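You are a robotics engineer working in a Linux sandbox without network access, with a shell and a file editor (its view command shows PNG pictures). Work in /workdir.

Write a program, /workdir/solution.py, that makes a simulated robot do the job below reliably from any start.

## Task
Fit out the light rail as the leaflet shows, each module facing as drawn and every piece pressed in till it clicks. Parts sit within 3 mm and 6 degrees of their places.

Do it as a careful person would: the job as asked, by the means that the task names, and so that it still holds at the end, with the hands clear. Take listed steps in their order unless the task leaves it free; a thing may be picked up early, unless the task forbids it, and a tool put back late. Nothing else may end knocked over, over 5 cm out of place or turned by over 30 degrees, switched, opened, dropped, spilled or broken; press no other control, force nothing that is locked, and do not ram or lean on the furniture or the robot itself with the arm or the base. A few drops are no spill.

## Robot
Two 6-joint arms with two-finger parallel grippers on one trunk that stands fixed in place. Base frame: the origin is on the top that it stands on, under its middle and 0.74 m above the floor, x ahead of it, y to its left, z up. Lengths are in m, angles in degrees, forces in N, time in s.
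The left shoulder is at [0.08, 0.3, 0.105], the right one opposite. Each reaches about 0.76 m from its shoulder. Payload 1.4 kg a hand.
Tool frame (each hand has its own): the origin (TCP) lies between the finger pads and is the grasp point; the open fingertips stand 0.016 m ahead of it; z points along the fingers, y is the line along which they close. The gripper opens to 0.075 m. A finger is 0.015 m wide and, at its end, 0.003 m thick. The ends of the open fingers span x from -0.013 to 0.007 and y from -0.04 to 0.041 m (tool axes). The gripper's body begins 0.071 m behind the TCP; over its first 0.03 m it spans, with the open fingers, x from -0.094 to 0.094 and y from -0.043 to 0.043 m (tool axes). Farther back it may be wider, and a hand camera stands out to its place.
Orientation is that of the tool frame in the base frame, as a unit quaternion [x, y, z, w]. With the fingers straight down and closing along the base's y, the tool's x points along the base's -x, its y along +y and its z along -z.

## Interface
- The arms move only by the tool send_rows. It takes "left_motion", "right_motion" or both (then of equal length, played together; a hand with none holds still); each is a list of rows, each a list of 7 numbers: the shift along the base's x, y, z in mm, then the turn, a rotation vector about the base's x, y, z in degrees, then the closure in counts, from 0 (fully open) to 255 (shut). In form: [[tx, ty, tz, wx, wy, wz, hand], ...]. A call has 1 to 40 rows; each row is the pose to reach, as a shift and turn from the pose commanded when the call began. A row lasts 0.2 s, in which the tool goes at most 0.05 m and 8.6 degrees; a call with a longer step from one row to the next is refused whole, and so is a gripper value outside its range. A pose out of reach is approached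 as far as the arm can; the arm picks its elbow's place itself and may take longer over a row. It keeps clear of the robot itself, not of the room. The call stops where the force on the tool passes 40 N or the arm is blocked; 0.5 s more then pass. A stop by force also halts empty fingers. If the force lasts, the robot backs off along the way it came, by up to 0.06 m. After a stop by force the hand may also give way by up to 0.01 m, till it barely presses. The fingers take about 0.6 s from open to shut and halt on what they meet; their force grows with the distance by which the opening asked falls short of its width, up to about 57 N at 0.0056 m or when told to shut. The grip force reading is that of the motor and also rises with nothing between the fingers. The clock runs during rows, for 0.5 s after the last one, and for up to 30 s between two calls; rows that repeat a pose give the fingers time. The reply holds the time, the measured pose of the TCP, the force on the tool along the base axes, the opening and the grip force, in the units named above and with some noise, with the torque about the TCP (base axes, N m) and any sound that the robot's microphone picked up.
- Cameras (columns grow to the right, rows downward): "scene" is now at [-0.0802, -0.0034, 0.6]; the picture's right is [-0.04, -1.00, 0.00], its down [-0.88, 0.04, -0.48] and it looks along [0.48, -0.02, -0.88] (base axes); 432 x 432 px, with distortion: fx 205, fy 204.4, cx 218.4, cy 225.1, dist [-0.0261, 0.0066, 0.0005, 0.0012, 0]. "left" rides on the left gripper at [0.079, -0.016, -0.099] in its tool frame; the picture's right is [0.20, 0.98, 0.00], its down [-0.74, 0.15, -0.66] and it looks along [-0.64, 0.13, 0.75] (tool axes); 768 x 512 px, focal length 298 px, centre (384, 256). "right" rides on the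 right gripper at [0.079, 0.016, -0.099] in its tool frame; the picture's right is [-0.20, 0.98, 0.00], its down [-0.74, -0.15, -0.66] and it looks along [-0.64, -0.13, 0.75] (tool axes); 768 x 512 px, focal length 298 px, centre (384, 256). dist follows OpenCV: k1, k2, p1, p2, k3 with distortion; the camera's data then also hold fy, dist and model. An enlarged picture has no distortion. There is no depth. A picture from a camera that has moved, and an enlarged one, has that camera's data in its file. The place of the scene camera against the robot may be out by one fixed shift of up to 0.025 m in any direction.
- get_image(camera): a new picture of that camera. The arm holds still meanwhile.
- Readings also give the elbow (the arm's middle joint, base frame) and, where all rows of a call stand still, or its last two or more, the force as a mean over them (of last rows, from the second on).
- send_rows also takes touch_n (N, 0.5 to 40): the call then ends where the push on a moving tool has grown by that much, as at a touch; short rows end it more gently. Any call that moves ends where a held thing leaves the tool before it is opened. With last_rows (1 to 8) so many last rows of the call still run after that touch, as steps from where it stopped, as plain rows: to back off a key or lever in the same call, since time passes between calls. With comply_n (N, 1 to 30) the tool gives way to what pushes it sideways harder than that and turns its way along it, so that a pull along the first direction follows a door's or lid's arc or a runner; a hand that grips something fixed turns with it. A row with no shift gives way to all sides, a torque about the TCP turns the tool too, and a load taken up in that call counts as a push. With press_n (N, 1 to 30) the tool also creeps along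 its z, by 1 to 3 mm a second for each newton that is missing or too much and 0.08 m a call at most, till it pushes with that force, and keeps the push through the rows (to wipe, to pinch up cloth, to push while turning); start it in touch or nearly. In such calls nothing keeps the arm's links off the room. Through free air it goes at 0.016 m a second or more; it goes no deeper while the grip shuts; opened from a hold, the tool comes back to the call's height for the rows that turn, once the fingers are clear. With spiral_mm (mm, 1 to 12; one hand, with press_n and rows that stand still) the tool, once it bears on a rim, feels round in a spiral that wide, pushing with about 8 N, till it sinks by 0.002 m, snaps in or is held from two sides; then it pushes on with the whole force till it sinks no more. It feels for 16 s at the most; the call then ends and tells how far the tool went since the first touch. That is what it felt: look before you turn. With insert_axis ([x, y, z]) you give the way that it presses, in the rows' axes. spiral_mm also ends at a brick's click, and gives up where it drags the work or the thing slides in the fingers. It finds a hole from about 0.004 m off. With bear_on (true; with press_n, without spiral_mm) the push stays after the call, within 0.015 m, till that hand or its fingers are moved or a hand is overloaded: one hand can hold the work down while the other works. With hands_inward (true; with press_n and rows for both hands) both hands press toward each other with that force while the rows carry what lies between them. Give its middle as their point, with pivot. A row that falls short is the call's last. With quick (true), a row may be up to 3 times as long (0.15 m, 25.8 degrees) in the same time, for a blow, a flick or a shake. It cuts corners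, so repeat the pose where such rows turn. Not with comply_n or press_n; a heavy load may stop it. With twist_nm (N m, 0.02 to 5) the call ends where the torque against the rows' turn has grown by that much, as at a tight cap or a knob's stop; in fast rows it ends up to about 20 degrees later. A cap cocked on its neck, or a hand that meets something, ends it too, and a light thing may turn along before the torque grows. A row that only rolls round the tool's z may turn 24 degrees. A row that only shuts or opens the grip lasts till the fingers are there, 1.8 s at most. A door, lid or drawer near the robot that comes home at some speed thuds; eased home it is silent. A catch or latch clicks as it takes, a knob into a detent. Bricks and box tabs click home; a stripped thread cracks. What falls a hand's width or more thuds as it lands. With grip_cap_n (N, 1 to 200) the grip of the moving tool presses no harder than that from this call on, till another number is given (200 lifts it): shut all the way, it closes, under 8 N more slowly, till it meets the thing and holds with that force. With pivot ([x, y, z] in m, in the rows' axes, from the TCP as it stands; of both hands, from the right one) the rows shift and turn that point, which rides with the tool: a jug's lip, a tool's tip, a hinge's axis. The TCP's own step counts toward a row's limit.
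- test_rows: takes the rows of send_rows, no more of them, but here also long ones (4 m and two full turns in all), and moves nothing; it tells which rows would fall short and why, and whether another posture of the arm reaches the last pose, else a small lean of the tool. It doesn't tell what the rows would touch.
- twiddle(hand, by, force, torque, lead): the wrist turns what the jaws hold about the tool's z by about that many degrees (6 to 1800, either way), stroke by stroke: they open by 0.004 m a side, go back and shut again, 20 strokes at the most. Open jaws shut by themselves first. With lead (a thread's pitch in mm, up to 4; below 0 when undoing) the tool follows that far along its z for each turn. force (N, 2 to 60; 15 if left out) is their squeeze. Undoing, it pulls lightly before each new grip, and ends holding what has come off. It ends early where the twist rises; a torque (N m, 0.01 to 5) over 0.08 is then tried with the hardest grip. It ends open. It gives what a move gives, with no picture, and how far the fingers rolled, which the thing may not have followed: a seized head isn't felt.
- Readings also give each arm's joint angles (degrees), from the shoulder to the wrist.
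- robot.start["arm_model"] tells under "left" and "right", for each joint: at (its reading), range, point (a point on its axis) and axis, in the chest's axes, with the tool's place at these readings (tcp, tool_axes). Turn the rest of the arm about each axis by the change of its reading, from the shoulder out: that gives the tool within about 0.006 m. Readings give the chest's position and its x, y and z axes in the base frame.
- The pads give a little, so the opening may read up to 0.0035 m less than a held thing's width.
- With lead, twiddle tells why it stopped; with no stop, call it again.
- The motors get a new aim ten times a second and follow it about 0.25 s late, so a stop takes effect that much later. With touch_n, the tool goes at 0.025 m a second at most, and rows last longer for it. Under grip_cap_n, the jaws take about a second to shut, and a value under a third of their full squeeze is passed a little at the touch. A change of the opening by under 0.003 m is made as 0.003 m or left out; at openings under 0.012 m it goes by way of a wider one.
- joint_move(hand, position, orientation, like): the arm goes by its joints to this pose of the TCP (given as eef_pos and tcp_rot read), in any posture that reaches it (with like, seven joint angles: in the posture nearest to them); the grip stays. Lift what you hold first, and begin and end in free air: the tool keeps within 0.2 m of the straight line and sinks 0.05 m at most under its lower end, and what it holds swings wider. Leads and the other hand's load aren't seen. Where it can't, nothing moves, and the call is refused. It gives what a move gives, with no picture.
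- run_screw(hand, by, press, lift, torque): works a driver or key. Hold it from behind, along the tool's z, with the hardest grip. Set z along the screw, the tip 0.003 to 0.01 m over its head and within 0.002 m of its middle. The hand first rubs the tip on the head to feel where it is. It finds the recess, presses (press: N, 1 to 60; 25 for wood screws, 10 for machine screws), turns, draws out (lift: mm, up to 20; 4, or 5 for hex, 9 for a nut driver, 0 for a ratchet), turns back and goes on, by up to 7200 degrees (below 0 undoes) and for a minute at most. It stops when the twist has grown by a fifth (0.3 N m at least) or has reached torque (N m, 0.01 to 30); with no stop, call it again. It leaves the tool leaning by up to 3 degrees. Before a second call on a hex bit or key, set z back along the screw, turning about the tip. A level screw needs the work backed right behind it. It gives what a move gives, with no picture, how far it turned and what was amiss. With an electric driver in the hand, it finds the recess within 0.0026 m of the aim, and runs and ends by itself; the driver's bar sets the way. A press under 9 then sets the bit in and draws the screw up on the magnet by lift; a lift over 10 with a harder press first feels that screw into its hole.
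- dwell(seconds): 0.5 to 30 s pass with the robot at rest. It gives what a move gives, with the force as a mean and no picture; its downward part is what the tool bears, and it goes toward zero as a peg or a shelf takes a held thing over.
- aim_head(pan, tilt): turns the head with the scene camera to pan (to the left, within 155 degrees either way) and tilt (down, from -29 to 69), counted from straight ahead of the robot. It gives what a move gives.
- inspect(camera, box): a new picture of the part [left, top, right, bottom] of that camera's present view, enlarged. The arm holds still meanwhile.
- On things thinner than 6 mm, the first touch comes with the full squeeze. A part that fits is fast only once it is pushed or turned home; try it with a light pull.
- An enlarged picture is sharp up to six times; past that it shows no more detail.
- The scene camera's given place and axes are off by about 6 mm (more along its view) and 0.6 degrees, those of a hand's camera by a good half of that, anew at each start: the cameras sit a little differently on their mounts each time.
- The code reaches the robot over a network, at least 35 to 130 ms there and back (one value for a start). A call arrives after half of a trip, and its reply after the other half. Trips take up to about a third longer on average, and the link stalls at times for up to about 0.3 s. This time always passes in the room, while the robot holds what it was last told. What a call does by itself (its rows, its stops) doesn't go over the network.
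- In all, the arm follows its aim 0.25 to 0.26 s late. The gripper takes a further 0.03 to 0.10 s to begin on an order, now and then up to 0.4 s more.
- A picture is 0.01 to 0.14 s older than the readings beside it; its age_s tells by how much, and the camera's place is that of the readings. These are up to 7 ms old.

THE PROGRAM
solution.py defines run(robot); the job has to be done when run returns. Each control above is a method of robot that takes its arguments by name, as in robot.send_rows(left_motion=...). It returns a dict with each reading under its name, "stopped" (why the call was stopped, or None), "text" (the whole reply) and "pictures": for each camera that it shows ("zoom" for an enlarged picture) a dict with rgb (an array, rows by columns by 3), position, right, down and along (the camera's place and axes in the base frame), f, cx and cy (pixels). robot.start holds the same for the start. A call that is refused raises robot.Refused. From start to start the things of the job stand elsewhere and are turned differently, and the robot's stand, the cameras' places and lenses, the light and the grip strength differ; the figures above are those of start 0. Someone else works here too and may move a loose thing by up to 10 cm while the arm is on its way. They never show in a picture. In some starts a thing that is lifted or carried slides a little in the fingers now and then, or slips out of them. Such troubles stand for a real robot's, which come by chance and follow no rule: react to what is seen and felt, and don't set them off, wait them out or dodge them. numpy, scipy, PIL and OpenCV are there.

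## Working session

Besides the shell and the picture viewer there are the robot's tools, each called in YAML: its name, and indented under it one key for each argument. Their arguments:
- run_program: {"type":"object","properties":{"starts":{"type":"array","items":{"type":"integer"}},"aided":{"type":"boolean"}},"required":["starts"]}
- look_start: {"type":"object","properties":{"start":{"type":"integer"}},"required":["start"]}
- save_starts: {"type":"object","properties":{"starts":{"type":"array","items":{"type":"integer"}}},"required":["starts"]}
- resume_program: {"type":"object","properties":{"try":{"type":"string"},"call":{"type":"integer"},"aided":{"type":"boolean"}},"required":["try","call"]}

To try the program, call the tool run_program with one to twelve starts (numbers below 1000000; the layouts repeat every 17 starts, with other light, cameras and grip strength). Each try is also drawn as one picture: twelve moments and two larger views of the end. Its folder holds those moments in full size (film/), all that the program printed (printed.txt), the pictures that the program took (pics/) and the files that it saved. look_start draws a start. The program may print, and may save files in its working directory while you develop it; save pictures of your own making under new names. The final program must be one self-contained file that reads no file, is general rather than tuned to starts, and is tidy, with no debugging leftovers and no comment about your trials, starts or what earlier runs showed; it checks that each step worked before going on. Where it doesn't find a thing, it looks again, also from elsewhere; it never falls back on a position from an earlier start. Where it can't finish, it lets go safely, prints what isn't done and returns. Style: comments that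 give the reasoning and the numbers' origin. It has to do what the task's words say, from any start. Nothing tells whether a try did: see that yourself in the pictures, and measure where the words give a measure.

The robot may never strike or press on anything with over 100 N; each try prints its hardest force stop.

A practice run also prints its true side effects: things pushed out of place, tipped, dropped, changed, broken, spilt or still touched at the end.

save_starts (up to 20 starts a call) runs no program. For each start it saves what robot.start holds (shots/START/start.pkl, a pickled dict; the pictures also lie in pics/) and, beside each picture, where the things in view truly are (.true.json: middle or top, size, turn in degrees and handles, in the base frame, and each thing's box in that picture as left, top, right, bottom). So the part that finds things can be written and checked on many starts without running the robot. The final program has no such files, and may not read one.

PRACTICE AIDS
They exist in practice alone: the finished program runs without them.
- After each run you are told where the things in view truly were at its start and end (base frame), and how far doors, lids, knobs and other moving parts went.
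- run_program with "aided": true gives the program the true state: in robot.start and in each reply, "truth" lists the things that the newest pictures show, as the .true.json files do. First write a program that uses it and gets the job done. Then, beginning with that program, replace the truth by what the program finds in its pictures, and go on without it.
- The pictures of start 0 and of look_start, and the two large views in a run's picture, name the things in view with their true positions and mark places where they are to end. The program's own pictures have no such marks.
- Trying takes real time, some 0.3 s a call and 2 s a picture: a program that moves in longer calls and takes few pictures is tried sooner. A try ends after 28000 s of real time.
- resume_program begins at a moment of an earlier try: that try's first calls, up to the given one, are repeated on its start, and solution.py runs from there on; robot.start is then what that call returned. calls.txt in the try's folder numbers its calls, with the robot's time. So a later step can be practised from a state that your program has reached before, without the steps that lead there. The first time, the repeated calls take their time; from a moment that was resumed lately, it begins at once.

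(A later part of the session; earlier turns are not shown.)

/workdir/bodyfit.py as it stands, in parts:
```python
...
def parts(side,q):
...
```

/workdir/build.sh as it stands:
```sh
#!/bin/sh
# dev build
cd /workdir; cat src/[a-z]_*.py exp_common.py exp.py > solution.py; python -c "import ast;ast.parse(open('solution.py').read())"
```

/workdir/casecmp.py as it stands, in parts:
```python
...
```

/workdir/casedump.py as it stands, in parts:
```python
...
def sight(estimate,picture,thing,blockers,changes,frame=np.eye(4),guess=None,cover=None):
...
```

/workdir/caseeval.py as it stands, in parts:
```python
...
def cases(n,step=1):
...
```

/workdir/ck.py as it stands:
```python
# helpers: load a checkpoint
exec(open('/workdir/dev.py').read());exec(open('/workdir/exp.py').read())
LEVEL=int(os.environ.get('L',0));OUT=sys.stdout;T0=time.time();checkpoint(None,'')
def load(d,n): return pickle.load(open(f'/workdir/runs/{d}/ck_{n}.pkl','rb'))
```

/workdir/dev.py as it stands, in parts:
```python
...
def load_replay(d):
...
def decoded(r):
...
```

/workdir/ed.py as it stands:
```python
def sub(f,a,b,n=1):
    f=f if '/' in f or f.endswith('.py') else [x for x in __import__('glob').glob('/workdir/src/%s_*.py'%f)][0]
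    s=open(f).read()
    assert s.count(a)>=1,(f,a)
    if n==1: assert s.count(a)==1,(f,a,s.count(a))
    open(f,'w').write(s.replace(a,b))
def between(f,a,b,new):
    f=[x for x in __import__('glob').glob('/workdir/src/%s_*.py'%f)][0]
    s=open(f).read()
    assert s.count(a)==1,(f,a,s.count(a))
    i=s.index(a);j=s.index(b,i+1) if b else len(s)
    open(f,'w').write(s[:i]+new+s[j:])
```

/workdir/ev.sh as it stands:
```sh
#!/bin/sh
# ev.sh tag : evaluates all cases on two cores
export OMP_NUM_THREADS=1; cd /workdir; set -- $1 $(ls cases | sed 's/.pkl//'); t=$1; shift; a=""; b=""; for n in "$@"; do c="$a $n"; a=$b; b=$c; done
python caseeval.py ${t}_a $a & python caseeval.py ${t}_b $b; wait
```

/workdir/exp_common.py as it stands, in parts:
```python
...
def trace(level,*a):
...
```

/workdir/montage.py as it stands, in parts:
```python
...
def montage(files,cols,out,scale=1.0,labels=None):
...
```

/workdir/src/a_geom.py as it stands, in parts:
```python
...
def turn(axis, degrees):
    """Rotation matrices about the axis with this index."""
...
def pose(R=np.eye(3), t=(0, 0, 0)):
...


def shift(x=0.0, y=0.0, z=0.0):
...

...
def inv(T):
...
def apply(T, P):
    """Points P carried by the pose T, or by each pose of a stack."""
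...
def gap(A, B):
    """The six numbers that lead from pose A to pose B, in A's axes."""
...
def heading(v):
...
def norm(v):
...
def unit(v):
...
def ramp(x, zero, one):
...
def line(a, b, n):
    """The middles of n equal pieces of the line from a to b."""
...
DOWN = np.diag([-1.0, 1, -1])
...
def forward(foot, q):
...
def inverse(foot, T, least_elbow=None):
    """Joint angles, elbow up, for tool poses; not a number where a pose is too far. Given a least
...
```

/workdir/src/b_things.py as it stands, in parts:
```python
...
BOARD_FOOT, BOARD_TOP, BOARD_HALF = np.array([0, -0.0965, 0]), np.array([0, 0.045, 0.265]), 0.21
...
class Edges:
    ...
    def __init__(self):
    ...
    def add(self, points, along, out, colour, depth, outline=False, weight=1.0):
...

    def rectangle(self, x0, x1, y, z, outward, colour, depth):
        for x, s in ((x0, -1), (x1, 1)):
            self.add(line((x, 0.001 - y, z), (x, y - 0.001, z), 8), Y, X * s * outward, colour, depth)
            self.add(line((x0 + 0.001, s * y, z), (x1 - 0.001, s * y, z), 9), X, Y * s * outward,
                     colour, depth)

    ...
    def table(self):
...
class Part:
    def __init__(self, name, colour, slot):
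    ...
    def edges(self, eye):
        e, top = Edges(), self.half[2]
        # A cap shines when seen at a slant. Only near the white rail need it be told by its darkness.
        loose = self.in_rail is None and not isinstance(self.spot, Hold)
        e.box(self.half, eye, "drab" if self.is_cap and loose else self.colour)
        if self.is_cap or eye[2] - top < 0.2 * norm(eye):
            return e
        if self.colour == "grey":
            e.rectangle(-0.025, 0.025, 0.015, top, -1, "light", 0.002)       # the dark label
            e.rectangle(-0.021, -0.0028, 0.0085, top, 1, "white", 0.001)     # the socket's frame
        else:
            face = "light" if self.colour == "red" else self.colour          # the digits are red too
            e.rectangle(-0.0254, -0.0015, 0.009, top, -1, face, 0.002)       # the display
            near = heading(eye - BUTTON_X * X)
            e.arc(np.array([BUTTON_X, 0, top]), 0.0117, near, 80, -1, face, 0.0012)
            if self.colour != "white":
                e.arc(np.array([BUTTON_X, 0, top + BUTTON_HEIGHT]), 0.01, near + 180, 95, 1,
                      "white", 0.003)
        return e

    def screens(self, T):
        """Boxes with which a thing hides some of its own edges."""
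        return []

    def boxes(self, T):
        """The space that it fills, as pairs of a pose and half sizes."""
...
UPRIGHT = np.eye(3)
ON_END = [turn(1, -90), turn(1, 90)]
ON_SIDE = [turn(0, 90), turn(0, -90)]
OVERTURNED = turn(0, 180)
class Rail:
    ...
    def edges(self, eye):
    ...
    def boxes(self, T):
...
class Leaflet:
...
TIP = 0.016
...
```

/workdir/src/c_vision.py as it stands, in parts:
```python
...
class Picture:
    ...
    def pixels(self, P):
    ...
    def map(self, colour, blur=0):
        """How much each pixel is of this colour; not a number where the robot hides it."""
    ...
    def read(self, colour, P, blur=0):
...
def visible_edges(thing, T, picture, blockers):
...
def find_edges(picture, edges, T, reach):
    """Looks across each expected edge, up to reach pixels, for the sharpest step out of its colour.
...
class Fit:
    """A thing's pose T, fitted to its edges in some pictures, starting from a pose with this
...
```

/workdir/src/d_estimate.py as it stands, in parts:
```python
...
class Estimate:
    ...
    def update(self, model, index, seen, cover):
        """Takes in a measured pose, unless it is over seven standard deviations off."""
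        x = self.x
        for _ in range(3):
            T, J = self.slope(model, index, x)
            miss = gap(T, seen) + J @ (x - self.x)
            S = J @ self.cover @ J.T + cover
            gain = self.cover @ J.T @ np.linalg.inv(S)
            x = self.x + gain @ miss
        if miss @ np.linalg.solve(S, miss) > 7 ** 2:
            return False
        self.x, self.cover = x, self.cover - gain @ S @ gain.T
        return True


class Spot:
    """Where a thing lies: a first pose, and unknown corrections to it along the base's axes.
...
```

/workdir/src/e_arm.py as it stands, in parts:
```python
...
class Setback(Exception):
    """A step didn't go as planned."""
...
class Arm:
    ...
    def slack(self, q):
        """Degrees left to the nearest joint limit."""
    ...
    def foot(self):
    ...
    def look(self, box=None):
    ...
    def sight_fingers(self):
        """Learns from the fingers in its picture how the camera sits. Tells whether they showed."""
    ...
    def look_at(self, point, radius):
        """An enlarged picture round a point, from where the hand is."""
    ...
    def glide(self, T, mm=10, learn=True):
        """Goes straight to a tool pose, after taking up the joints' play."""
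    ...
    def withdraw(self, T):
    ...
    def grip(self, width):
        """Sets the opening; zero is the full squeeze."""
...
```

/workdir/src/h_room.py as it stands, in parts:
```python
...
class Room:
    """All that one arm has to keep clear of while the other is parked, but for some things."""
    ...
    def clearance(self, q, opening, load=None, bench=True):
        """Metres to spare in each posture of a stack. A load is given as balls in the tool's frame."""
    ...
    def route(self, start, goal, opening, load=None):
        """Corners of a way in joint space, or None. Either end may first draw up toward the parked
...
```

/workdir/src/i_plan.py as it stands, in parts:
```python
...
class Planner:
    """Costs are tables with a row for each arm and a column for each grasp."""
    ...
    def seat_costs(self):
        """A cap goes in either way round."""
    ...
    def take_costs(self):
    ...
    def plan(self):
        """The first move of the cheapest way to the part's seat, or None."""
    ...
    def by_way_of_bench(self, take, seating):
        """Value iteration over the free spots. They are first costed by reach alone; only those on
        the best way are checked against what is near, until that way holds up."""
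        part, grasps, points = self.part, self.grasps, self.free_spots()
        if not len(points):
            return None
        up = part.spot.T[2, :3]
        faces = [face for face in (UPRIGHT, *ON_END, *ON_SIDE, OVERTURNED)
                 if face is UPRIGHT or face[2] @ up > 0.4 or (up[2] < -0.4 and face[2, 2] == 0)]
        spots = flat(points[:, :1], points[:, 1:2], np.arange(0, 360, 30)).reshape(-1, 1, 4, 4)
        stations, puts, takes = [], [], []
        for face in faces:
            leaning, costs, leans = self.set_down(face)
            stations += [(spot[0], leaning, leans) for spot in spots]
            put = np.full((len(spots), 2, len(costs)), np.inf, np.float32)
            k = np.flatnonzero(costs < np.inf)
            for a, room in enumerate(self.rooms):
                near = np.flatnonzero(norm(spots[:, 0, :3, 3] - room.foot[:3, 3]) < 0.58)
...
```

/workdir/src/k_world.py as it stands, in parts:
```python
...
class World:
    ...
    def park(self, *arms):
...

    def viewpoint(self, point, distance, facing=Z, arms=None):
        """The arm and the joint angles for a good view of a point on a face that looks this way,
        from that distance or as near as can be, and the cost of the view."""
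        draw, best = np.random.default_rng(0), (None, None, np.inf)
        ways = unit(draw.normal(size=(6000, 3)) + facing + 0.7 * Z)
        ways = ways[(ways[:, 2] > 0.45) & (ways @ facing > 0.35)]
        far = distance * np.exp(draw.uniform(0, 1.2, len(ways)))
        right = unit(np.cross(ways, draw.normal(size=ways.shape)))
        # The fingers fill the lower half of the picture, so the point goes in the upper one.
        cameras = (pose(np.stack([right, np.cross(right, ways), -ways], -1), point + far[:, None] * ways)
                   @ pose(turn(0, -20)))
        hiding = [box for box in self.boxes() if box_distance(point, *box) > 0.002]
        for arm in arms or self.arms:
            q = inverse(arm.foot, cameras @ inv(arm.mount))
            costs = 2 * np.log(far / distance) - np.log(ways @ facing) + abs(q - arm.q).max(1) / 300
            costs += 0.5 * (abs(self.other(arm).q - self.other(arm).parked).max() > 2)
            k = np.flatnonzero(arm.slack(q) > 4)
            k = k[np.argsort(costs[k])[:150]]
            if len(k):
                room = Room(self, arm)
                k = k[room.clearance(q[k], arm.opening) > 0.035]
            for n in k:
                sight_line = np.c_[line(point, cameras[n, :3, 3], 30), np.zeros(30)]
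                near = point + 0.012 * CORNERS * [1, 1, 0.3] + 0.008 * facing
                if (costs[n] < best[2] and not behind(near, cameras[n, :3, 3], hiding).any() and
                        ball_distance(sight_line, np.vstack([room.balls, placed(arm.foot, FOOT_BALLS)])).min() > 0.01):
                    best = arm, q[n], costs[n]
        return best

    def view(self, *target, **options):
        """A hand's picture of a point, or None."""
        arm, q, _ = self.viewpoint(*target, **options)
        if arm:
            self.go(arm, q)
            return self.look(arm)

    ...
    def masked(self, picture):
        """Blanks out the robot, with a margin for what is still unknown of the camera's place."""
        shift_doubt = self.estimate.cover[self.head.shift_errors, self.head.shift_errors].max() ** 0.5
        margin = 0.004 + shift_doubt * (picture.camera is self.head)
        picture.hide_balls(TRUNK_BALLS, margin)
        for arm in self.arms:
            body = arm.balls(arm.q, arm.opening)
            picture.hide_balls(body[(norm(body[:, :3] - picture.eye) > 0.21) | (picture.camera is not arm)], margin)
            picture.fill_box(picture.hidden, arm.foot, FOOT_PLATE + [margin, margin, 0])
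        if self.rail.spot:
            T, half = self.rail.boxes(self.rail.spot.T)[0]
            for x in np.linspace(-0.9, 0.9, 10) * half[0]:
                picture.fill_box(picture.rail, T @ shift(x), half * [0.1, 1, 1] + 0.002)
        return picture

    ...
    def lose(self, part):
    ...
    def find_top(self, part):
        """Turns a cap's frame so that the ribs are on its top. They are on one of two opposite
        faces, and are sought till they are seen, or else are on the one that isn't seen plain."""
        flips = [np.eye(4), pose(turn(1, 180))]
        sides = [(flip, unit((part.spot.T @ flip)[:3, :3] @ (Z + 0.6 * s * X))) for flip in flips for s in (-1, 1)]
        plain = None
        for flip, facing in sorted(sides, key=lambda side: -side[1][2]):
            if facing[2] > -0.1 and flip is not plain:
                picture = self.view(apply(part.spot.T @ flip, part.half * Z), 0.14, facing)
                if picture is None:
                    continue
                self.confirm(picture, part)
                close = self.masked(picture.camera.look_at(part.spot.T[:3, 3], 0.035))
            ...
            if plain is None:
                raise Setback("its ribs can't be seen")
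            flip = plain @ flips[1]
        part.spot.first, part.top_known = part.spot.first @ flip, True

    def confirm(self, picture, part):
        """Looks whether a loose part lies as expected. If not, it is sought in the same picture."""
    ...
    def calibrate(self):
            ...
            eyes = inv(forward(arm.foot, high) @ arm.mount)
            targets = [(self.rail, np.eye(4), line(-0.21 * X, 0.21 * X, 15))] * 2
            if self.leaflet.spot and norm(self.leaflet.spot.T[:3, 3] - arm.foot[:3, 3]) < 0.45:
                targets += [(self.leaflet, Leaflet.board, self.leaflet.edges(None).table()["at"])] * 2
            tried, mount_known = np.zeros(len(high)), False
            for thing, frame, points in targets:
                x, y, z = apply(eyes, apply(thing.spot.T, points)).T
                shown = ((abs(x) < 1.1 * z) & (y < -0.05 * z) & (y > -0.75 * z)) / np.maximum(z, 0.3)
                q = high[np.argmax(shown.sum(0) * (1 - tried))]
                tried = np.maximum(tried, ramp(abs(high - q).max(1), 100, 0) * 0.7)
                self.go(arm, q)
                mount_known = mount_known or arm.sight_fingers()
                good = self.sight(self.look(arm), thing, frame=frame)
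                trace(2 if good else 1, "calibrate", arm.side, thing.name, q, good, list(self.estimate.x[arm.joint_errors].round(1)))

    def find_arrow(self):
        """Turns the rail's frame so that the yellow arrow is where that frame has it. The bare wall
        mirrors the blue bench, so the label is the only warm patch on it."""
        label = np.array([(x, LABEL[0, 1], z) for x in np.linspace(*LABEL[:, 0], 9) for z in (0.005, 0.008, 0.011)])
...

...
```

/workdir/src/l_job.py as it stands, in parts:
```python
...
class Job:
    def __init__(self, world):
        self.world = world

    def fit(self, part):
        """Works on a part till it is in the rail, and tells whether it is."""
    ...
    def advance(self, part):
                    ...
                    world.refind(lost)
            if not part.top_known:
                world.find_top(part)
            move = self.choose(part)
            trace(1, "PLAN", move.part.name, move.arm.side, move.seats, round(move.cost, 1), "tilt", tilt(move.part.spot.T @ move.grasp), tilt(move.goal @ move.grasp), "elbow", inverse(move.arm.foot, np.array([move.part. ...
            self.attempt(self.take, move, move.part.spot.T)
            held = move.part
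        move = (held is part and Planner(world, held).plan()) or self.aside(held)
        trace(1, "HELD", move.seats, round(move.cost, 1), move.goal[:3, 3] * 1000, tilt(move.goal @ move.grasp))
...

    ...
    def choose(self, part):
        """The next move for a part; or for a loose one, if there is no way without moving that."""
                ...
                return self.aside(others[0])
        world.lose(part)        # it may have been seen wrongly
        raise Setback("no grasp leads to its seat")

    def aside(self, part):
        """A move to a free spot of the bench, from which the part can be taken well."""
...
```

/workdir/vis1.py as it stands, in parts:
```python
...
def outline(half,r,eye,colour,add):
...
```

```bash
cd /workdir; export OMP_NUM_THREADS=1; cat > caseview.py <<'EOF'
# python caseview.py out start:call:name ...
src=open('/workdir/caseeval.py').read().split("if __name__")[0];exec(src)
ims=[]
for spec in sys.argv[2:]:
    n,call,name=spec.split(':')
    for c,p,thing in cases(n):
        if c['call']==int(call) and c['name'].startswith(name):
            T=Fit([p],thing,c['post'],np.diag(np.diag(c['doubt'])),c['blockers'],c['post']@c['frame']).T;e=visible_edges(thing,T,p,c['blockers'])
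            uv,across,in_view,found=find_edges(p,e,T,1.5);P=p.pixels(apply(T,e['at']))
            lo=np.maximum(P[in_view].min(0)-15,0).astype(int);hi=(P[in_view].max(0)+15).astype(int);im=bgr(p)[lo[1]:hi[1],lo[0]:hi[0]]
            k=440/max(im.shape[:2]);im=cv2.resize(im,None,fx=k,fy=k,interpolation=cv2.INTER_CUBIC)
            for q,v,f in zip(P,in_view,found):
                if v: cv2.circle(im,tuple(((q-lo+.5)*k-.5).round().astype(int).tolist()),2,(0,255,0) if f else (255,255,0),-1)
            eye=apply(inv(T),p.eye);print(spec,'eye',eye*1000,round((eye[2]-thing.half[2])/norm(eye),2) if hasattr(thing,'half') else '')
            f='/tmp/%s_%s.png'%(n,call);cv2.imwrite(f,im);ims.append(f);break
os.system('python /workdir/montage.py /workdir/v/%s.png 3 1 '%sys.argv[1]+' '.join(ims))
EOF
python caseview.py graz1 60:162:red 60:150:red 47:82:feed 47:90:feed 56:343:first 53:384:second
```

```text
60:162:red eye [122.55  16.69  48.82] 0.27
60:150:red eye [122.47  16.37  48.78] 0.27
47:82:feed eye [117.81  14.71  58.73] 0.35
47:90:feed eye [117.84  14.78  58.85] 0.35
53:384:second eye [173.52   8.37  94.19] 0.4
```

View /workdir/v/graz1.png

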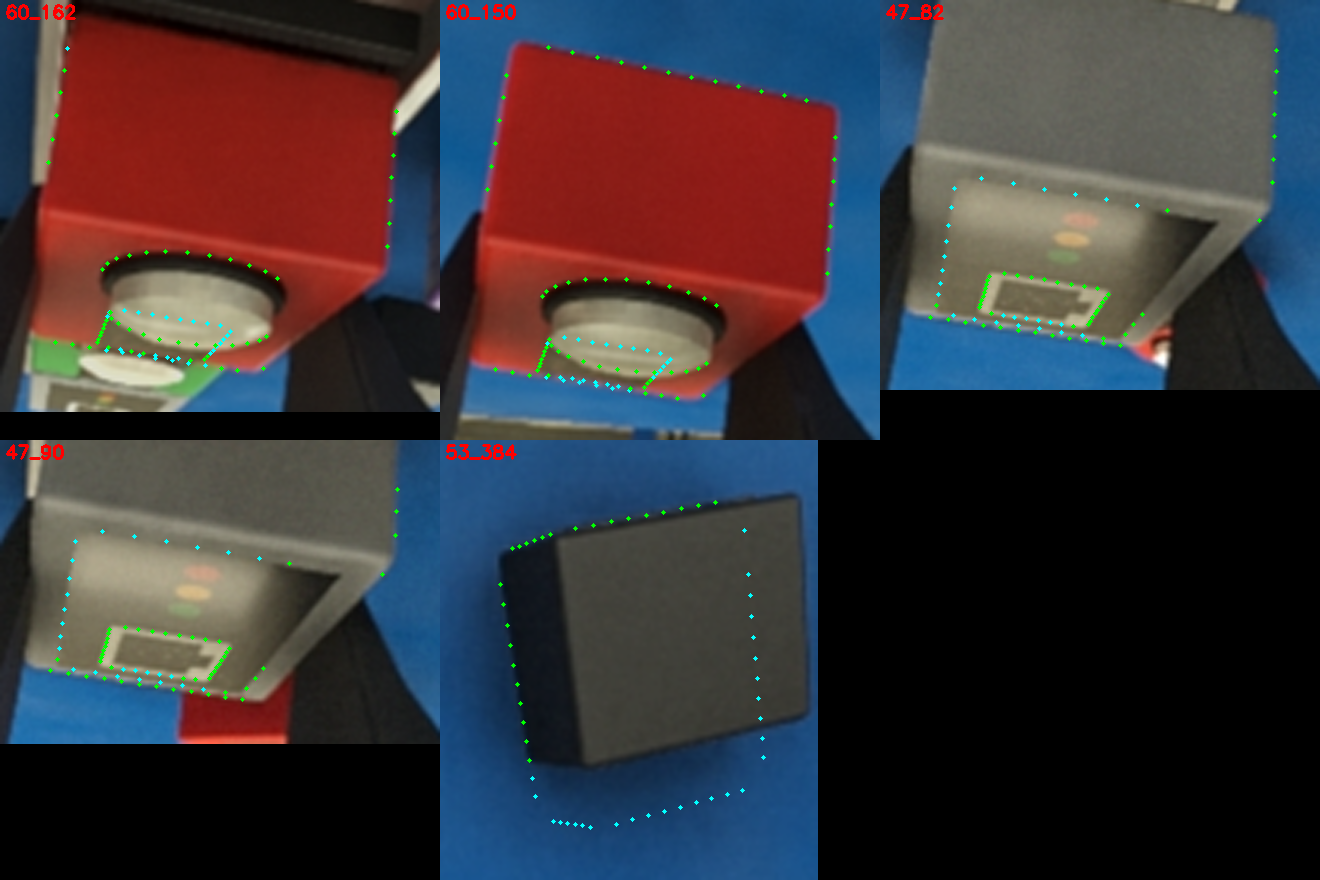

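```bash
cd /workdir; export OMP_NUM_THREADS=1; cat > /tmp/e2.py <<'EOF'
exec(open('/workdir/ed.py').read())
sub('b','''    def rectangle(self, x0, x1, y, z, outward, colour, depth):
        for x, s in ((x0, -1), (x1, 1)):
            self.add(line((x, 0.001 - y, z), (x, y - 0.001, z), 8), Y, X * s * outward, colour, depth)
''','''    def rectangle(self, x0, x1, y, z, eye, outward, colour, depth):
        """Seen from under 30 degrees, its far end runs into the outline."""
        for x, s in ((x0, -1), (x1, 1)):
            if s * eye[0] > 1.7 * (z - eye[2]):
                self.add(line((x, 0.001 - y, z), (x, y - 0.001, z), 8), Y, X * s * outward, colour, depth)
''')
sub('b','0.015, top, -1, "light", 0.002)       #','0.015, top, eye, -1, "light", 0.002)       #')
sub('b','0.0085, top, 1, "white", 0.001)     #','0.0085, top, eye, 1, "white", 0.001)     #')
sub('b','0.009, top, -1, face, 0.002)       #','0.009, top, eye, -1, face, 0.002)       #')
sub('b','''else self.colour          # the digits''','''else self.colour               # the digits''')
sub('b','''        """Boxes with which a thing hides some of its own edges."""
        return []
''','''        """Boxes with which a thing hides some of its own edges: here, one inside the round button."""
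        return [(T, half * [0.85, 0.85, 1]) for T, half in self.boxes(T)[1:]]
''')
EOF
python /tmp/e2.py; ./ev.sh new2; python casecmp.py new new2 0 | grep "held\|hand\|worse"
```

```text
hand dark     n 220  | share 0.96 p5 0.81 <.6:2 cnt 48 err 0.67 | share 0.96 p5 0.81 <.6:2 cnt 48 err 0.67
hand green    n  54  | share 0.92 p5 0.80 <.6:2 cnt 121 err 0.15 | share 0.92 p5 0.81 <.6:2 cnt 120 err 0.16
hand grey     n  76  | share 0.96 p5 0.86 <.6:0 cnt 122 err 0.29 | share 0.96 p5 0.86 <.6:0 cnt 122 err 0.29
hand leaflet  n   4  | share 0.95 p5 0.89 <.6:0 cnt 49 err 4.50 | share 0.95 p5 0.89 <.6:0 cnt 49 err 4.50
hand purple   n  62  | share 0.93 p5 0.76 <.6:0 cnt 120 err 0.23 | share 0.95 p5 0.86 <.6:0 cnt 119 err 0.24
hand rail     n 543  | share 0.90 p5 0.74 <.6:0 cnt 174 err 0.36 | share 0.90 p5 0.74 <.6:0 cnt 173 err 0.36
hand red      n  85  | share 0.64 p5 0.06 <.6:31 cnt 86 err 0.18 | share 0.64 p5 0.00 <.6:31 cnt 83 err 0.19
hand white    n  45  | share 0.95 p5 0.89 <.6:1 cnt 108 err 0.23 | share 0.96 p5 0.92 <.6:1 cnt 107 err 0.23
hand yellow   n  76  | share 0.94 p5 0.81 <.6:1 cnt 124 err 0.16 | share 0.96 p5 0.89 <.6:1 cnt 123 err 0.17
held dark     n 189  | share 0.98 p5 0.85 <.6:0 cnt 27 err 0.81 | share 0.98 p5 0.85 <.6:0 cnt 27 err 0.81
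held green    n  87  | share 0.91 p5 0.77 <.6:0 cnt 94 err 0.37 | share 0.91 p5 0.79 <.6:0 cnt 93 err 0.37
held grey     n  89  | share 0.96 p5 0.69 <.6:0 cnt 78 err 0.56 | share 0.97 p5 0.79 <.6:0 cnt 78 err 0.56
held purple   n  69  | share 0.93 p5 0.83 <.6:0 cnt 93 err 0.47 | share 0.94 p5 0.84 <.6:0 cnt 93 err 0.47
held red      n  72  | share 0.85 p5 0.63 <.6:1 cnt 86 err 0.41 | share 0.88 p5 0.74 <.6:0 cnt 85 err 0.44
held white    n  65  | share 0.98 p5 0.91 <.6:0 cnt 60 err 0.99 | share 0.98 p5 0.91 <.6:0 cnt 60 err 0.99
held yellow   n  86  | share 0.93 p5 0.84 <.6:0 cnt 93 err 0.41 | share 0.95 p5 0.88 <.6:0 cnt 91 err 0.47
worse []
```

```bash
cd /workdir; export OMP_NUM_THREADS=1; cat > t52.py <<'EOF'
exec(open('/workdir/ck.py').read())
w=load('030_start52',80);T=w.leaflet.spot.T;print(T[:3,3],heading(T[:3,0]), w.rail.spot.T[:3,3],heading(w.rail.spot.T[:3,0]))
def about(end,deg): return T@shift(-end*0.1,-0.02)@pose(turn(2,end*deg))@shift(end*0.1,0.02)
for name,N in [('back%d'%d,about(-1,d)) for d in (0,5,9,14)]+[('along',T@shift(0.035))]:
    w.leaflet.spot=Spot(w.estimate,N);s=name+' %s '%(N[:2,3]-T[:2,3])
    for p in (w.parts[0],w.parts[1],w.parts[2],w.parts[6]):
        pl=Planner(w,p);m=pl.plan();s+=' %s take %.1f seat %.1f plan %s |'%(p.name[:5],pl.take_costs().min(),pl.seat_costs().min(),m and round(m.cost,1))
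    print(s)
EOF
python t52.py
```

```text
[0.31 0.51 0.  ] 51.42278028818106 [0.47 0.17 0.  ] 44.56300778720219
back0 [0. 0.]  feed  take inf seat 0.7 plan None | green take inf seat 0.7 plan None | red m take 0.0 seat 0.9 plan 1.0 | first take 0.2 seat 0.1 plan 4.5 |
back5 [-0.01  0.01]  feed  take 2.9 seat 0.7 plan 6.6 | green take 1.2 seat 0.7 plan 4.9 | red m take 0.0 seat 0.9 plan 1.0 | first take 0.2 seat 0.1 plan 4.5 |
back9 [-0.01  0.01]  feed  take 2.9 seat 0.7 plan 6.6 | green take 1.2 seat 0.7 plan 4.9 | red m take 0.0 seat 0.9 plan 1.0 | first take 0.2 seat 0.1 plan 4.5 |
back14 [-0.01  0.02]  feed  take 2.9 seat 0.7 plan 6.6 | green take 1.2 seat 0.7 plan 4.9 | red m take 0.0 seat 0.9 plan 1.0 | first take 0.2 seat 0.1 plan 4.5 |
along [0.02 0.03]  feed  take 2.9 seat 0.7 plan 6.6 | green take 1.2 seat 0.7 plan 4.9 | red m take 0.0 seat 0.9 plan 1.0 | first take 0.2 seat 0.1 plan 4.5 |
```

```bash
cd /workdir; export OMP_NUM_THREADS=1; cat > /tmp/e3.py <<'EOF'
exec(open('/workdir/ed.py').read())
sub('l','''    def __init__(self, world):
        self.world = world
''','''    def __init__(self, world):
        self.world = world
        self.pushes_left = 2      # of the leaflet: its middle then ends within 4 cm and 18 degrees
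''')
sub('l','''        world.lose(part)        # it may have been seen wrongly
        raise Setback("no grasp leads to its seat")
''','''        if self.pushes_left and Planner(world, part, world.leaflet, *loose[:3]).plan():
            self.push_leaflet()
            return self.choose(part)
        world.lose(part)        # it may have been seen wrongly
        raise Setback("no grasp leads to its seat")

    def push_leaflet(self):
        """With shut fingers, low on the board, pushes back the end that is nearest to an arm. Such a
        stand turns about a point 0.1 m beyond its middle, here by 9 degrees for 45 mm at the fingers."""
        world, leaflet, before = self.world, self.world.leaflet, self.world.leaflet.spot.T
        arm, end = min(itertools.product(world.arms, (-1, 1)),
                       key=lambda pair: norm(apply(before, pair[1] * BOARD_HALF * X) - pair[0].foot[:3, 3]))
        after = before @ shift(-0.1 * end) @ pose(turn(2, 9 * end)) @ shift(0.1 * end)
        turns = np.array([turn(0, lean) @ turn(2, roll) @ DOWN for lean in (0, 15, 30) for roll in range(0, 360, 30)])
        touching = pose(turns, BOARD_FOOT + 0.13 * leaflet.up + 0.18 * end * X) @ shift(z=-TIP)
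        starts = before @ shift(y=-0.035) @ touching
        q, last = inverse(arm.foot, starts), inverse(arm.foot, after @ touching)
        k = np.flatnonzero(np.minimum(arm.slack(q), arm.slack(last)) > 5)
        spare = Room(world, arm).clearance(q[k], 0) if len(k) else np.zeros(1)
        trace(1, "push", arm.side, k, spare * 1000)
        if spare.max() < 0.005:
            raise Setback("the leaflet is in the way and can't be reached")
        k = k[np.argmax(spare)]
        arm.grip(0)
        world.go(arm, q[k])
        self.pushes_left -= 1
        leaflet.spot = Spot(world.estimate, after, 10, 3)
        arm.glide(after @ touching[k], mm=4, learn=False)
        arm.withdraw(starts[k])
        world.sight(world.look(arm), leaflet, frame=Leaflet.board)
        world.park(arm)
        world.sight(world.masked(world.head.look_at(after[:3, 3], 0.25)), leaflet, frame=Leaflet.board)
        trace(1, "pushed", gap(before, after), gap(before, leaflet.spot.T))
''')
EOF
python /tmp/e3.py; cat > t52b.py <<'EOF'
exec(open('/workdir/ck.py').read())
w=load('030_start52',80);LEVEL=1
class Stop(BaseException): pass
def go(arm,q):
    print(arm.side,q,forward(arm.foot,q)[:3]);print(Room(w,arm).route(arm.q,q,0));raise Stop
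w.go=go
for a in w.arms: a.grip=lambda x:0
try: Job(w).choose(w.parts[0])
except Stop: pass
EOF
python t52b.py
```

```text
push left [ 0  1  2  7  8  9 10 11 12 13 14 19 20 21 22 23 24 25 31 32 33 34 35] [ 21.22 -10.93 -19.57  10.66 -11.94 -14.4   17.01  21.22  23.56  19.3    6.47  22.1   21.34  21.51  21.34  22.1   24.14  22.83  23.08  16.96  11.53  12.49  23.08]
left [ -3.82  21.75 103.38  80.24  16.21  58.82] [[-0.62 -0.68 -0.39  0.29]
 [-0.78  0.54  0.31  0.3 ]
 [ 0.    0.5  -0.87  0.05]]
[array([49.68, -8.  , 68.  , 80.  ,  0.  ,  0.18]), array([ -3.82,  21.75, 103.38,  80.24,  16.21,  58.82]), array([ -3.82,  21.75, 103.38,  80.24,  16.21,  58.82])]
```

```bash
cd /workdir; grep -n -B6 -A3 "ribs can" runs/030_start55/log.txt | cut -c1-160 | head -70; grep -n -B4 -A3 "ribs can" runs/029_start50/log.txt | cut -c1-160 | head -20; cat runs/0{29,30}_*/log.txt | grep "^ribs" | tr '\n' ';' | sed 's/ribs //g'
```

```text
110-press False [-0.2, 0.9, 13.1] [0.61 0.60 3.07 | 0.07 -0.19 -0.09]
111-press False [0.3, 1.3, 16.1] [0.88 0.47 2.67 | 0.07 -0.19 -0.09]
112-['heard: snap']
113-press True [-1.9, -2.5, 17.9] [0.60 0.82 -1.83 | 0.07 -0.20 0.02]
114-== purple module True call 303 clock 471 real 321
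115-  @call 307
116:first end cap: its ribs can't be seen
117-  @call 309
118:first end cap: its ribs can't be seen
119-  @call 311
120:first end cap: its ribs can't be seen
121-  @call 313
122:first end cap: its ribs can't be seen
123-  @call 319
124:first end cap: its ribs can't be seen
125-ribs 0.18 0.08 0.7 0.7 0.19
126-PLAN first end cap right False 7.6 tilt 0 0 elbow [137. 117.]
127-take [ 1.01 -0.85 -0.68]
131-['heard: snap']
132-press True [-0.1, 1.1, 15.9] [0.83 -0.03 -1.86 | -0.28 -0.25 0.03]
133-== first end cap True call 345 clock 497 real 334
134-  @call 352
135:second end cap: its ribs can't be seen
136-ribs 0.28 0.15 0.9 0.4 0.19
137-ribs 9.25 1.02 -0.9 0.4 0.19
138-PLAN second end cap left False 4.4 tilt 40 -42 elbow [141. 146.]
11.55 0.62 0.7 0.7 0.19;0.21 0.11 -0.8 0.5 0.19;0.19 0.08 -0.4 0.9 0.2;0.28 0.13 0.5 0.8 0.2;0.1 0.05 0.8 0.5 0.18;0.13 0.06 0.6 0.8 0.19;11.95 0.88 -0.7 0.6 0.18;0.36 0.16 0.7 0.6 0.18;9.21 0.57 -0.6 0.7 0.17;0.33 0.14 0.5 0.7 0.17;7.75 0.52 -0.6 0.7 0.18;11.75 0.72 0.7 0.7 0.18;0.28 0.15 0.9 0.4 0.19;9.25 1.02 -0.9 0.4 0.19;9.4 0.7 0.8 0.7 0.19;0.25 0.14 0.5 0.8 0.2;12.75 0.59 0.6 0.8 0.2;11.68 0.95 0.8 0.5 0.19;0.18 0.08 0.7 0.7 0.19;0.25 0.11 0.8 0.5 0.18;0.13 0.06 -0.6 0.7 0.18;10.78 0.56 0.5 0.7 0.19;0.19 0.08 0.5 0.8 0.19;8.72 0.65 -0.6 0.7 0.2;0.16 0.07 0.7 0.7 0.19;
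```

```bash
cd /workdir; export OMP_NUM_THREADS=1; cat > pv.py <<'EOF'
# python pv.py out RUN scale cols calls... : shows recorded pictures
exec(open('/workdir/dev.py').read())
L=load_replay(glob.glob('/workdir/runs/'+sys.argv[2])[0]);fs=[]
for k in map(int,sys.argv[5:]):
    n,a,r=L[k];r=decoded(r)
    if n in('get_image','inspect'):
        f='/tmp/%d.png'%k;cv2.imwrite(f,r['pictures']['zoom' if n=='inspect' else a['camera']]['rgb'][...,::-1]);fs.append(f)
    else: print(k,n)
os.system('python /workdir/montage.py /workdir/v/%s.png %s %s '%(sys.argv[1],sys.argv[4],sys.argv[3])+' '.join(fs))
EOF
python pv.py rib55 030_start55 0.55 3 306 307 318 319 322 351 352
```

```text
351 send_rows
352 send_rows
```

View /workdir/v/rib55.png

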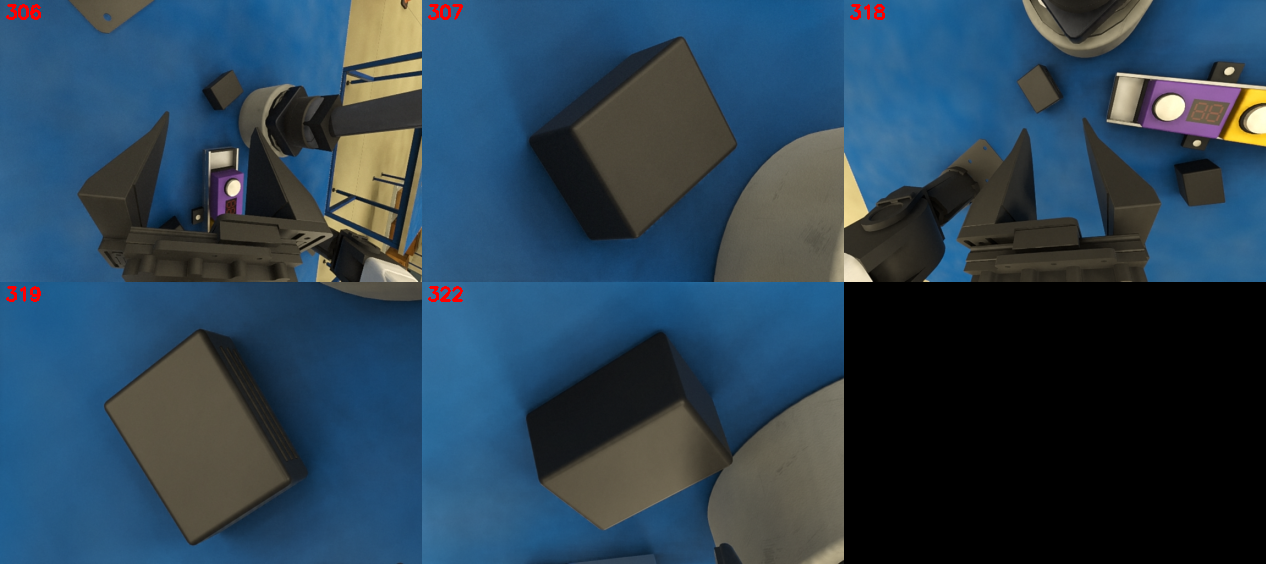

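```bash
cd /workdir; export OMP_NUM_THREADS=1; cat > /tmp/e4.py <<'EOF'
exec(open('/workdir/ed.py').read())
between('k','    def viewpoint(self','        far = distance','''    def viewpoint(self, point, distance, facing=Z, cone=70):
        """The arm and the joint angles for a good view of a point from about this way, within so
        many degrees, and from that distance or as near as can be."""
        draw, best = np.random.default_rng(0), (None, None, np.inf)
        ways = unit(draw.normal(size=(6000, 3)) * cone / 70 + facing + 0.7 * Z * cone / 70)
        ways = ways[(ways[:, 2] > 0.45) & (ways @ facing > np.cos(np.radians(cone)))]
''')
sub('k','for arm in arms or self.arms:','for arm in self.arms:')
sub('k','''                    best = arm, q[n], costs[n]
        return best
''','''                    best = arm, q[n], costs[n]
        return best[:2]
''')
sub('k','''    def view(self, *target, **options):
        """A hand's picture of a point, or None."""
        arm, q, _ = self.viewpoint(*target, **options)
''','''    def view(self, *target):
        """A hand's picture of a point, or None."""
        arm, q = self.viewpoint(*target)
''')
sub('k','''        faces, and are sought till they are seen, or else are on the one that isn't seen plain."""''',
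'''        faces, and are sought till they are seen, or else are on the one that isn't seen plain.
        Tells whether either face could be seen."""''')
sub('k','(Z + 0.6 * s * X)','(Z + 0.8 * s * X)')
sub('k','part.half * Z), 0.14, facing)','part.half * Z), 0.14, facing, 28)')
sub('k','''                raise Setback("its ribs can't be seen")
''','''                return False
''')
sub('k','''part.spot.first @ flip, True
''','''part.spot.first @ flip, True
        return True
''')
between('k','            targets = [(self.rail, np.eye(4)','    def find_arrow','''            targets = [(self.rail, np.eye(4), line(-0.21 * X, 0.21 * X, 15))]
            if self.leaflet.spot and norm(self.leaflet.spot.T[:3, 3] - arm.foot[:3, 3]) < 0.45:
                targets.append((self.leaflet, Leaflet.board, self.leaflet.edges(None).table()["at"]))
            tried, mount_known = np.zeros(len(high)), False
            for thing, frame, points in targets:
                x, y, z = apply(eyes, apply(thing.spot.T, points)).T
                shown = ((abs(x) < 1.1 * z) & (y < -0.05 * z) & (y > -0.75 * z)) / np.maximum(z, 0.3)
                sightings = []
                while sum(sightings) < 2 and len(sightings) < 4:
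                    q = high[np.argmax(shown.sum(0) * (1 - tried))]
                    tried = np.maximum(tried, ramp(abs(high - q).max(1), 100, 0) * 0.7)
                    self.go(arm, q)
                    mount_known = mount_known or arm.sight_fingers()
                    sightings.append(self.sight(self.look(arm), thing, frame=frame))
                    trace(2 if sightings[-1] else 1, "calibrate", arm.side, thing.name, q, sightings)

''')
sub('l','''            if not part.top_known:
                world.find_top(part)
            move = self.choose(part)
''','''            move = self.choose(part) if part.top_known or world.find_top(part) else self.aside(part)
''')
sub('l','move = (held is part and Planner','move = (held is part and part.top_known and Planner')
sub('i','''        faces = [face for face in (UPRIGHT, *ON_END, *ON_SIDE, OVERTURNED)
                 if face is UPRIGHT or face[2] @ up > 0.4 or (up[2] < -0.4 and face[2, 2] == 0)]
''','''        # Nothing is laid on its top, which would press a module's button.
        faces = [UPRIGHT] + [face for face in (*ON_END, *ON_SIDE) if face[2] @ up > 0.4 or up[2] < -0.4]
''')
EOF
python /tmp/e4.py; ./build.sh; rm -f resume.txt
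```

```text
(no output)
```

run_program:
  starts: [52,54,55,61]
  aided: true

```text
start 52: the program ran to its end; ended at 340 s after 210 calls; force stops 0; side effects: none; picture: runs/032_start52/film.png
truly, at the start (base frame, m): feed module middle [0.698, 0.454, 0.013], turned 132.0 degrees; green light module middle [0.65, 0.261, 0.016], turned 127.0 degrees; red light module middle [0.123, -0.017, 0.016], turned 100.0 degrees; white light module middle [0.35, 0.262, 0.016], turned 165.0 degrees; yellow light module middle [0.367, -0.14, 0.016], turned 67.0 degrees; purple light module middle [0.251, -0.243, 0.016], turned 64.0 degrees; end cap middle [0.155, 0.079, 0.011], turned 67.0 degrees; end cap middle [0.325, 0.157, 0.011], turned 96.0 degrees; light rail leaflet middle [0.301, 0.507, 0.133], turned 52.0 degrees
truly, at the end (base frame, m): feed module middle [0.698, 0.454, 0.013], turned 132.0 degrees; green light module middle [0.65, 0.261, 0.016], turned 127.0 degrees; red light module middle [0.123, -0.017, 0.016], turned 100.0 degrees; white light module middle [0.35, 0.262, 0.016], turned 165.0 degrees; yellow light module middle [0.367, -0.14, 0.016], turned 67.0 degrees; purple light module middle [0.251, -0.243, 0.016], turned 64.0 degrees; end cap middle [0.155, 0.079, 0.011], turned 67.0 degrees; end cap middle [0.325, 0.157, 0.011], turned 96.0 degrees; light rail leaflet middle [0.282, 0.527, 0.133], turned 45.0 degrees
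NOT DONE {'seen from close by, that grasp is out of reac': 1, "the fingers don't get round it": 3, 'no grasp leads to its seat': 19, 'the feed module lies the other way round': 7} real 199

start 54: the program ran to its end; ended at 725 s after 482 calls; force stops 0; side effects: none; picture: runs/032_start54/film.png
truly, at the start (base frame, m): feed module middle [0.221, -0.075, 0.013], turned 144.0 degrees; green light module middle [0.114, -0.143, 0.016], turned 109.0 degrees; red light module middle [0.523, 0.716, 0.016], turned 74.0 degrees; white light module middle [0.372, 0.04, 0.016], turned -74.0 degrees; yellow light module middle [0.532, 0.546, 0.016], turned -177.0 degrees; purple light module middle [0.329, 0.332, 0.016], turned -91.0 degrees; end cap middle [0.422, 0.15, 0.011], turned 101.0 degrees; end cap middle [0.178, 0.014, 0.011], turned -70.0 degrees; light rail leaflet middle [0.633, -0.029, 0.133], turned -130.0 degrees
truly, at the end (base frame, m): feed module middle [0.488, 0.368, 0.021], turned -135.0 degrees; green light module middle [0.444, 0.324, 0.024], turned -135.0 degrees; red light module middle [0.401, 0.28, 0.024], turned -135.0 degrees; white light module middle [0.357, 0.236, 0.025], turned -135.0 degrees; yellow light module middle [0.313, 0.193, 0.024], turned -135.0 degrees; purple light module middle [0.269, 0.149, 0.024], turned -135.0 degrees; end cap middle [0.238, 0.118, 0.023], turned -135.0 degrees; end cap middle [0.519, 0.399, 0.023], turned -135.0 degrees
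DONE {"the red module isn't where it was": 1, "the fingers don't get round it": 2} real 433

start 55: the program ran to its end; ended at 676 s after 425 calls; force stops 0; side effects: none; picture: runs/032_start55/film.png
truly, at the start (base frame, m): feed module middle [0.084, 0.081, 0.013], turned -5.0 degrees; green light module middle [0.115, -0.139, 0.016], turned 0.0 degrees; red light module middle [0.415, 0.193, 0.016], turned -24.0 degrees; white light module middle [0.177, -0.237, 0.016], turned -155.0 degrees; yellow light module middle [0.207, 0.16, 0.016], turned -145.0 degrees; purple light module middle [0.278, 0.08, 0.016], turned -144.0 degrees; end cap middle [0.211, -0.013, 0.011], turned -108.0 degrees; end cap middle [0.034, -0.087, 0.011], turned -97.0 degrees; light rail leaflet middle [0.538, -0.045, 0.133], turned -117.0 degrees
truly, at the end (base frame, m): feed module middle [0.346, 0.226, 0.021], turned -135.0 degrees; green light module middle [0.303, 0.183, 0.024], turned -135.0 degrees; red light module middle [0.259, 0.139, 0.024], turned -135.0 degrees; white light module middle [0.215, 0.095, 0.024], turned -135.0 degrees; yellow light module middle [0.171, 0.051, 0.024], turned -135.0 degrees; purple light module middle [0.127, 0.007, 0.024], turned -135.0 degrees; end cap middle [0.377, 0.258, 0.024], turned -136.0 degrees; end cap middle [0.096, -0.024, 0.023], turned 45.0 degrees
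DONE {} real 397

start 61: the program ran to its end; ended at 784 s after 490 calls; force stops 0; side effects: none; picture: runs/032_start61/film.png
truly, at the start (base frame, m): feed module middle [0.188, -0.633, 0.013], turned -72.0 degrees; green light module middle [0.346, -0.623, 0.016], turned -26.0 degrees; red light module middle [0.376, -0.205, 0.016], turned -92.0 degrees; white light module middle [0.184, -0.366, 0.016], turned 92.0 degrees; yellow light module middle [0.312, 0.091, 0.016], turned 138.0 degrees; purple light module middle [0.223, 0.154, 0.016], turned -103.0 degrees; end cap middle [0.409, -0.063, 0.011], turned -121.0 degrees; end cap middle [0.372, -0.324, 0.011], turned -158.0 degrees; light rail leaflet middle [0.592, -0.27, 0.133], turned -86.0 degrees
truly, at the end (base frame, m): feed module middle [0.235, -0.045, 0.021], turned -90.0 degrees; green light module middle [0.235, -0.107, 0.024], turned -90.0 degrees; red light module middle [0.235, -0.169, 0.024], turned -90.0 degrees; white light module middle [0.235, -0.231, 0.024], turned -90.0 degrees; yellow light module middle [0.235, -0.293, 0.024], turned -90.0 degrees; purple light module middle [0.235, -0.355, 0.024], turned -90.0 degrees; end cap middle [0.235, -0.001, 0.023], turned 90.0 degrees; end cap middle [0.235, -0.399, 0.023], turned -90.0 degrees
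DONE {"the first end cap isn't where it was": 1} real 441
```

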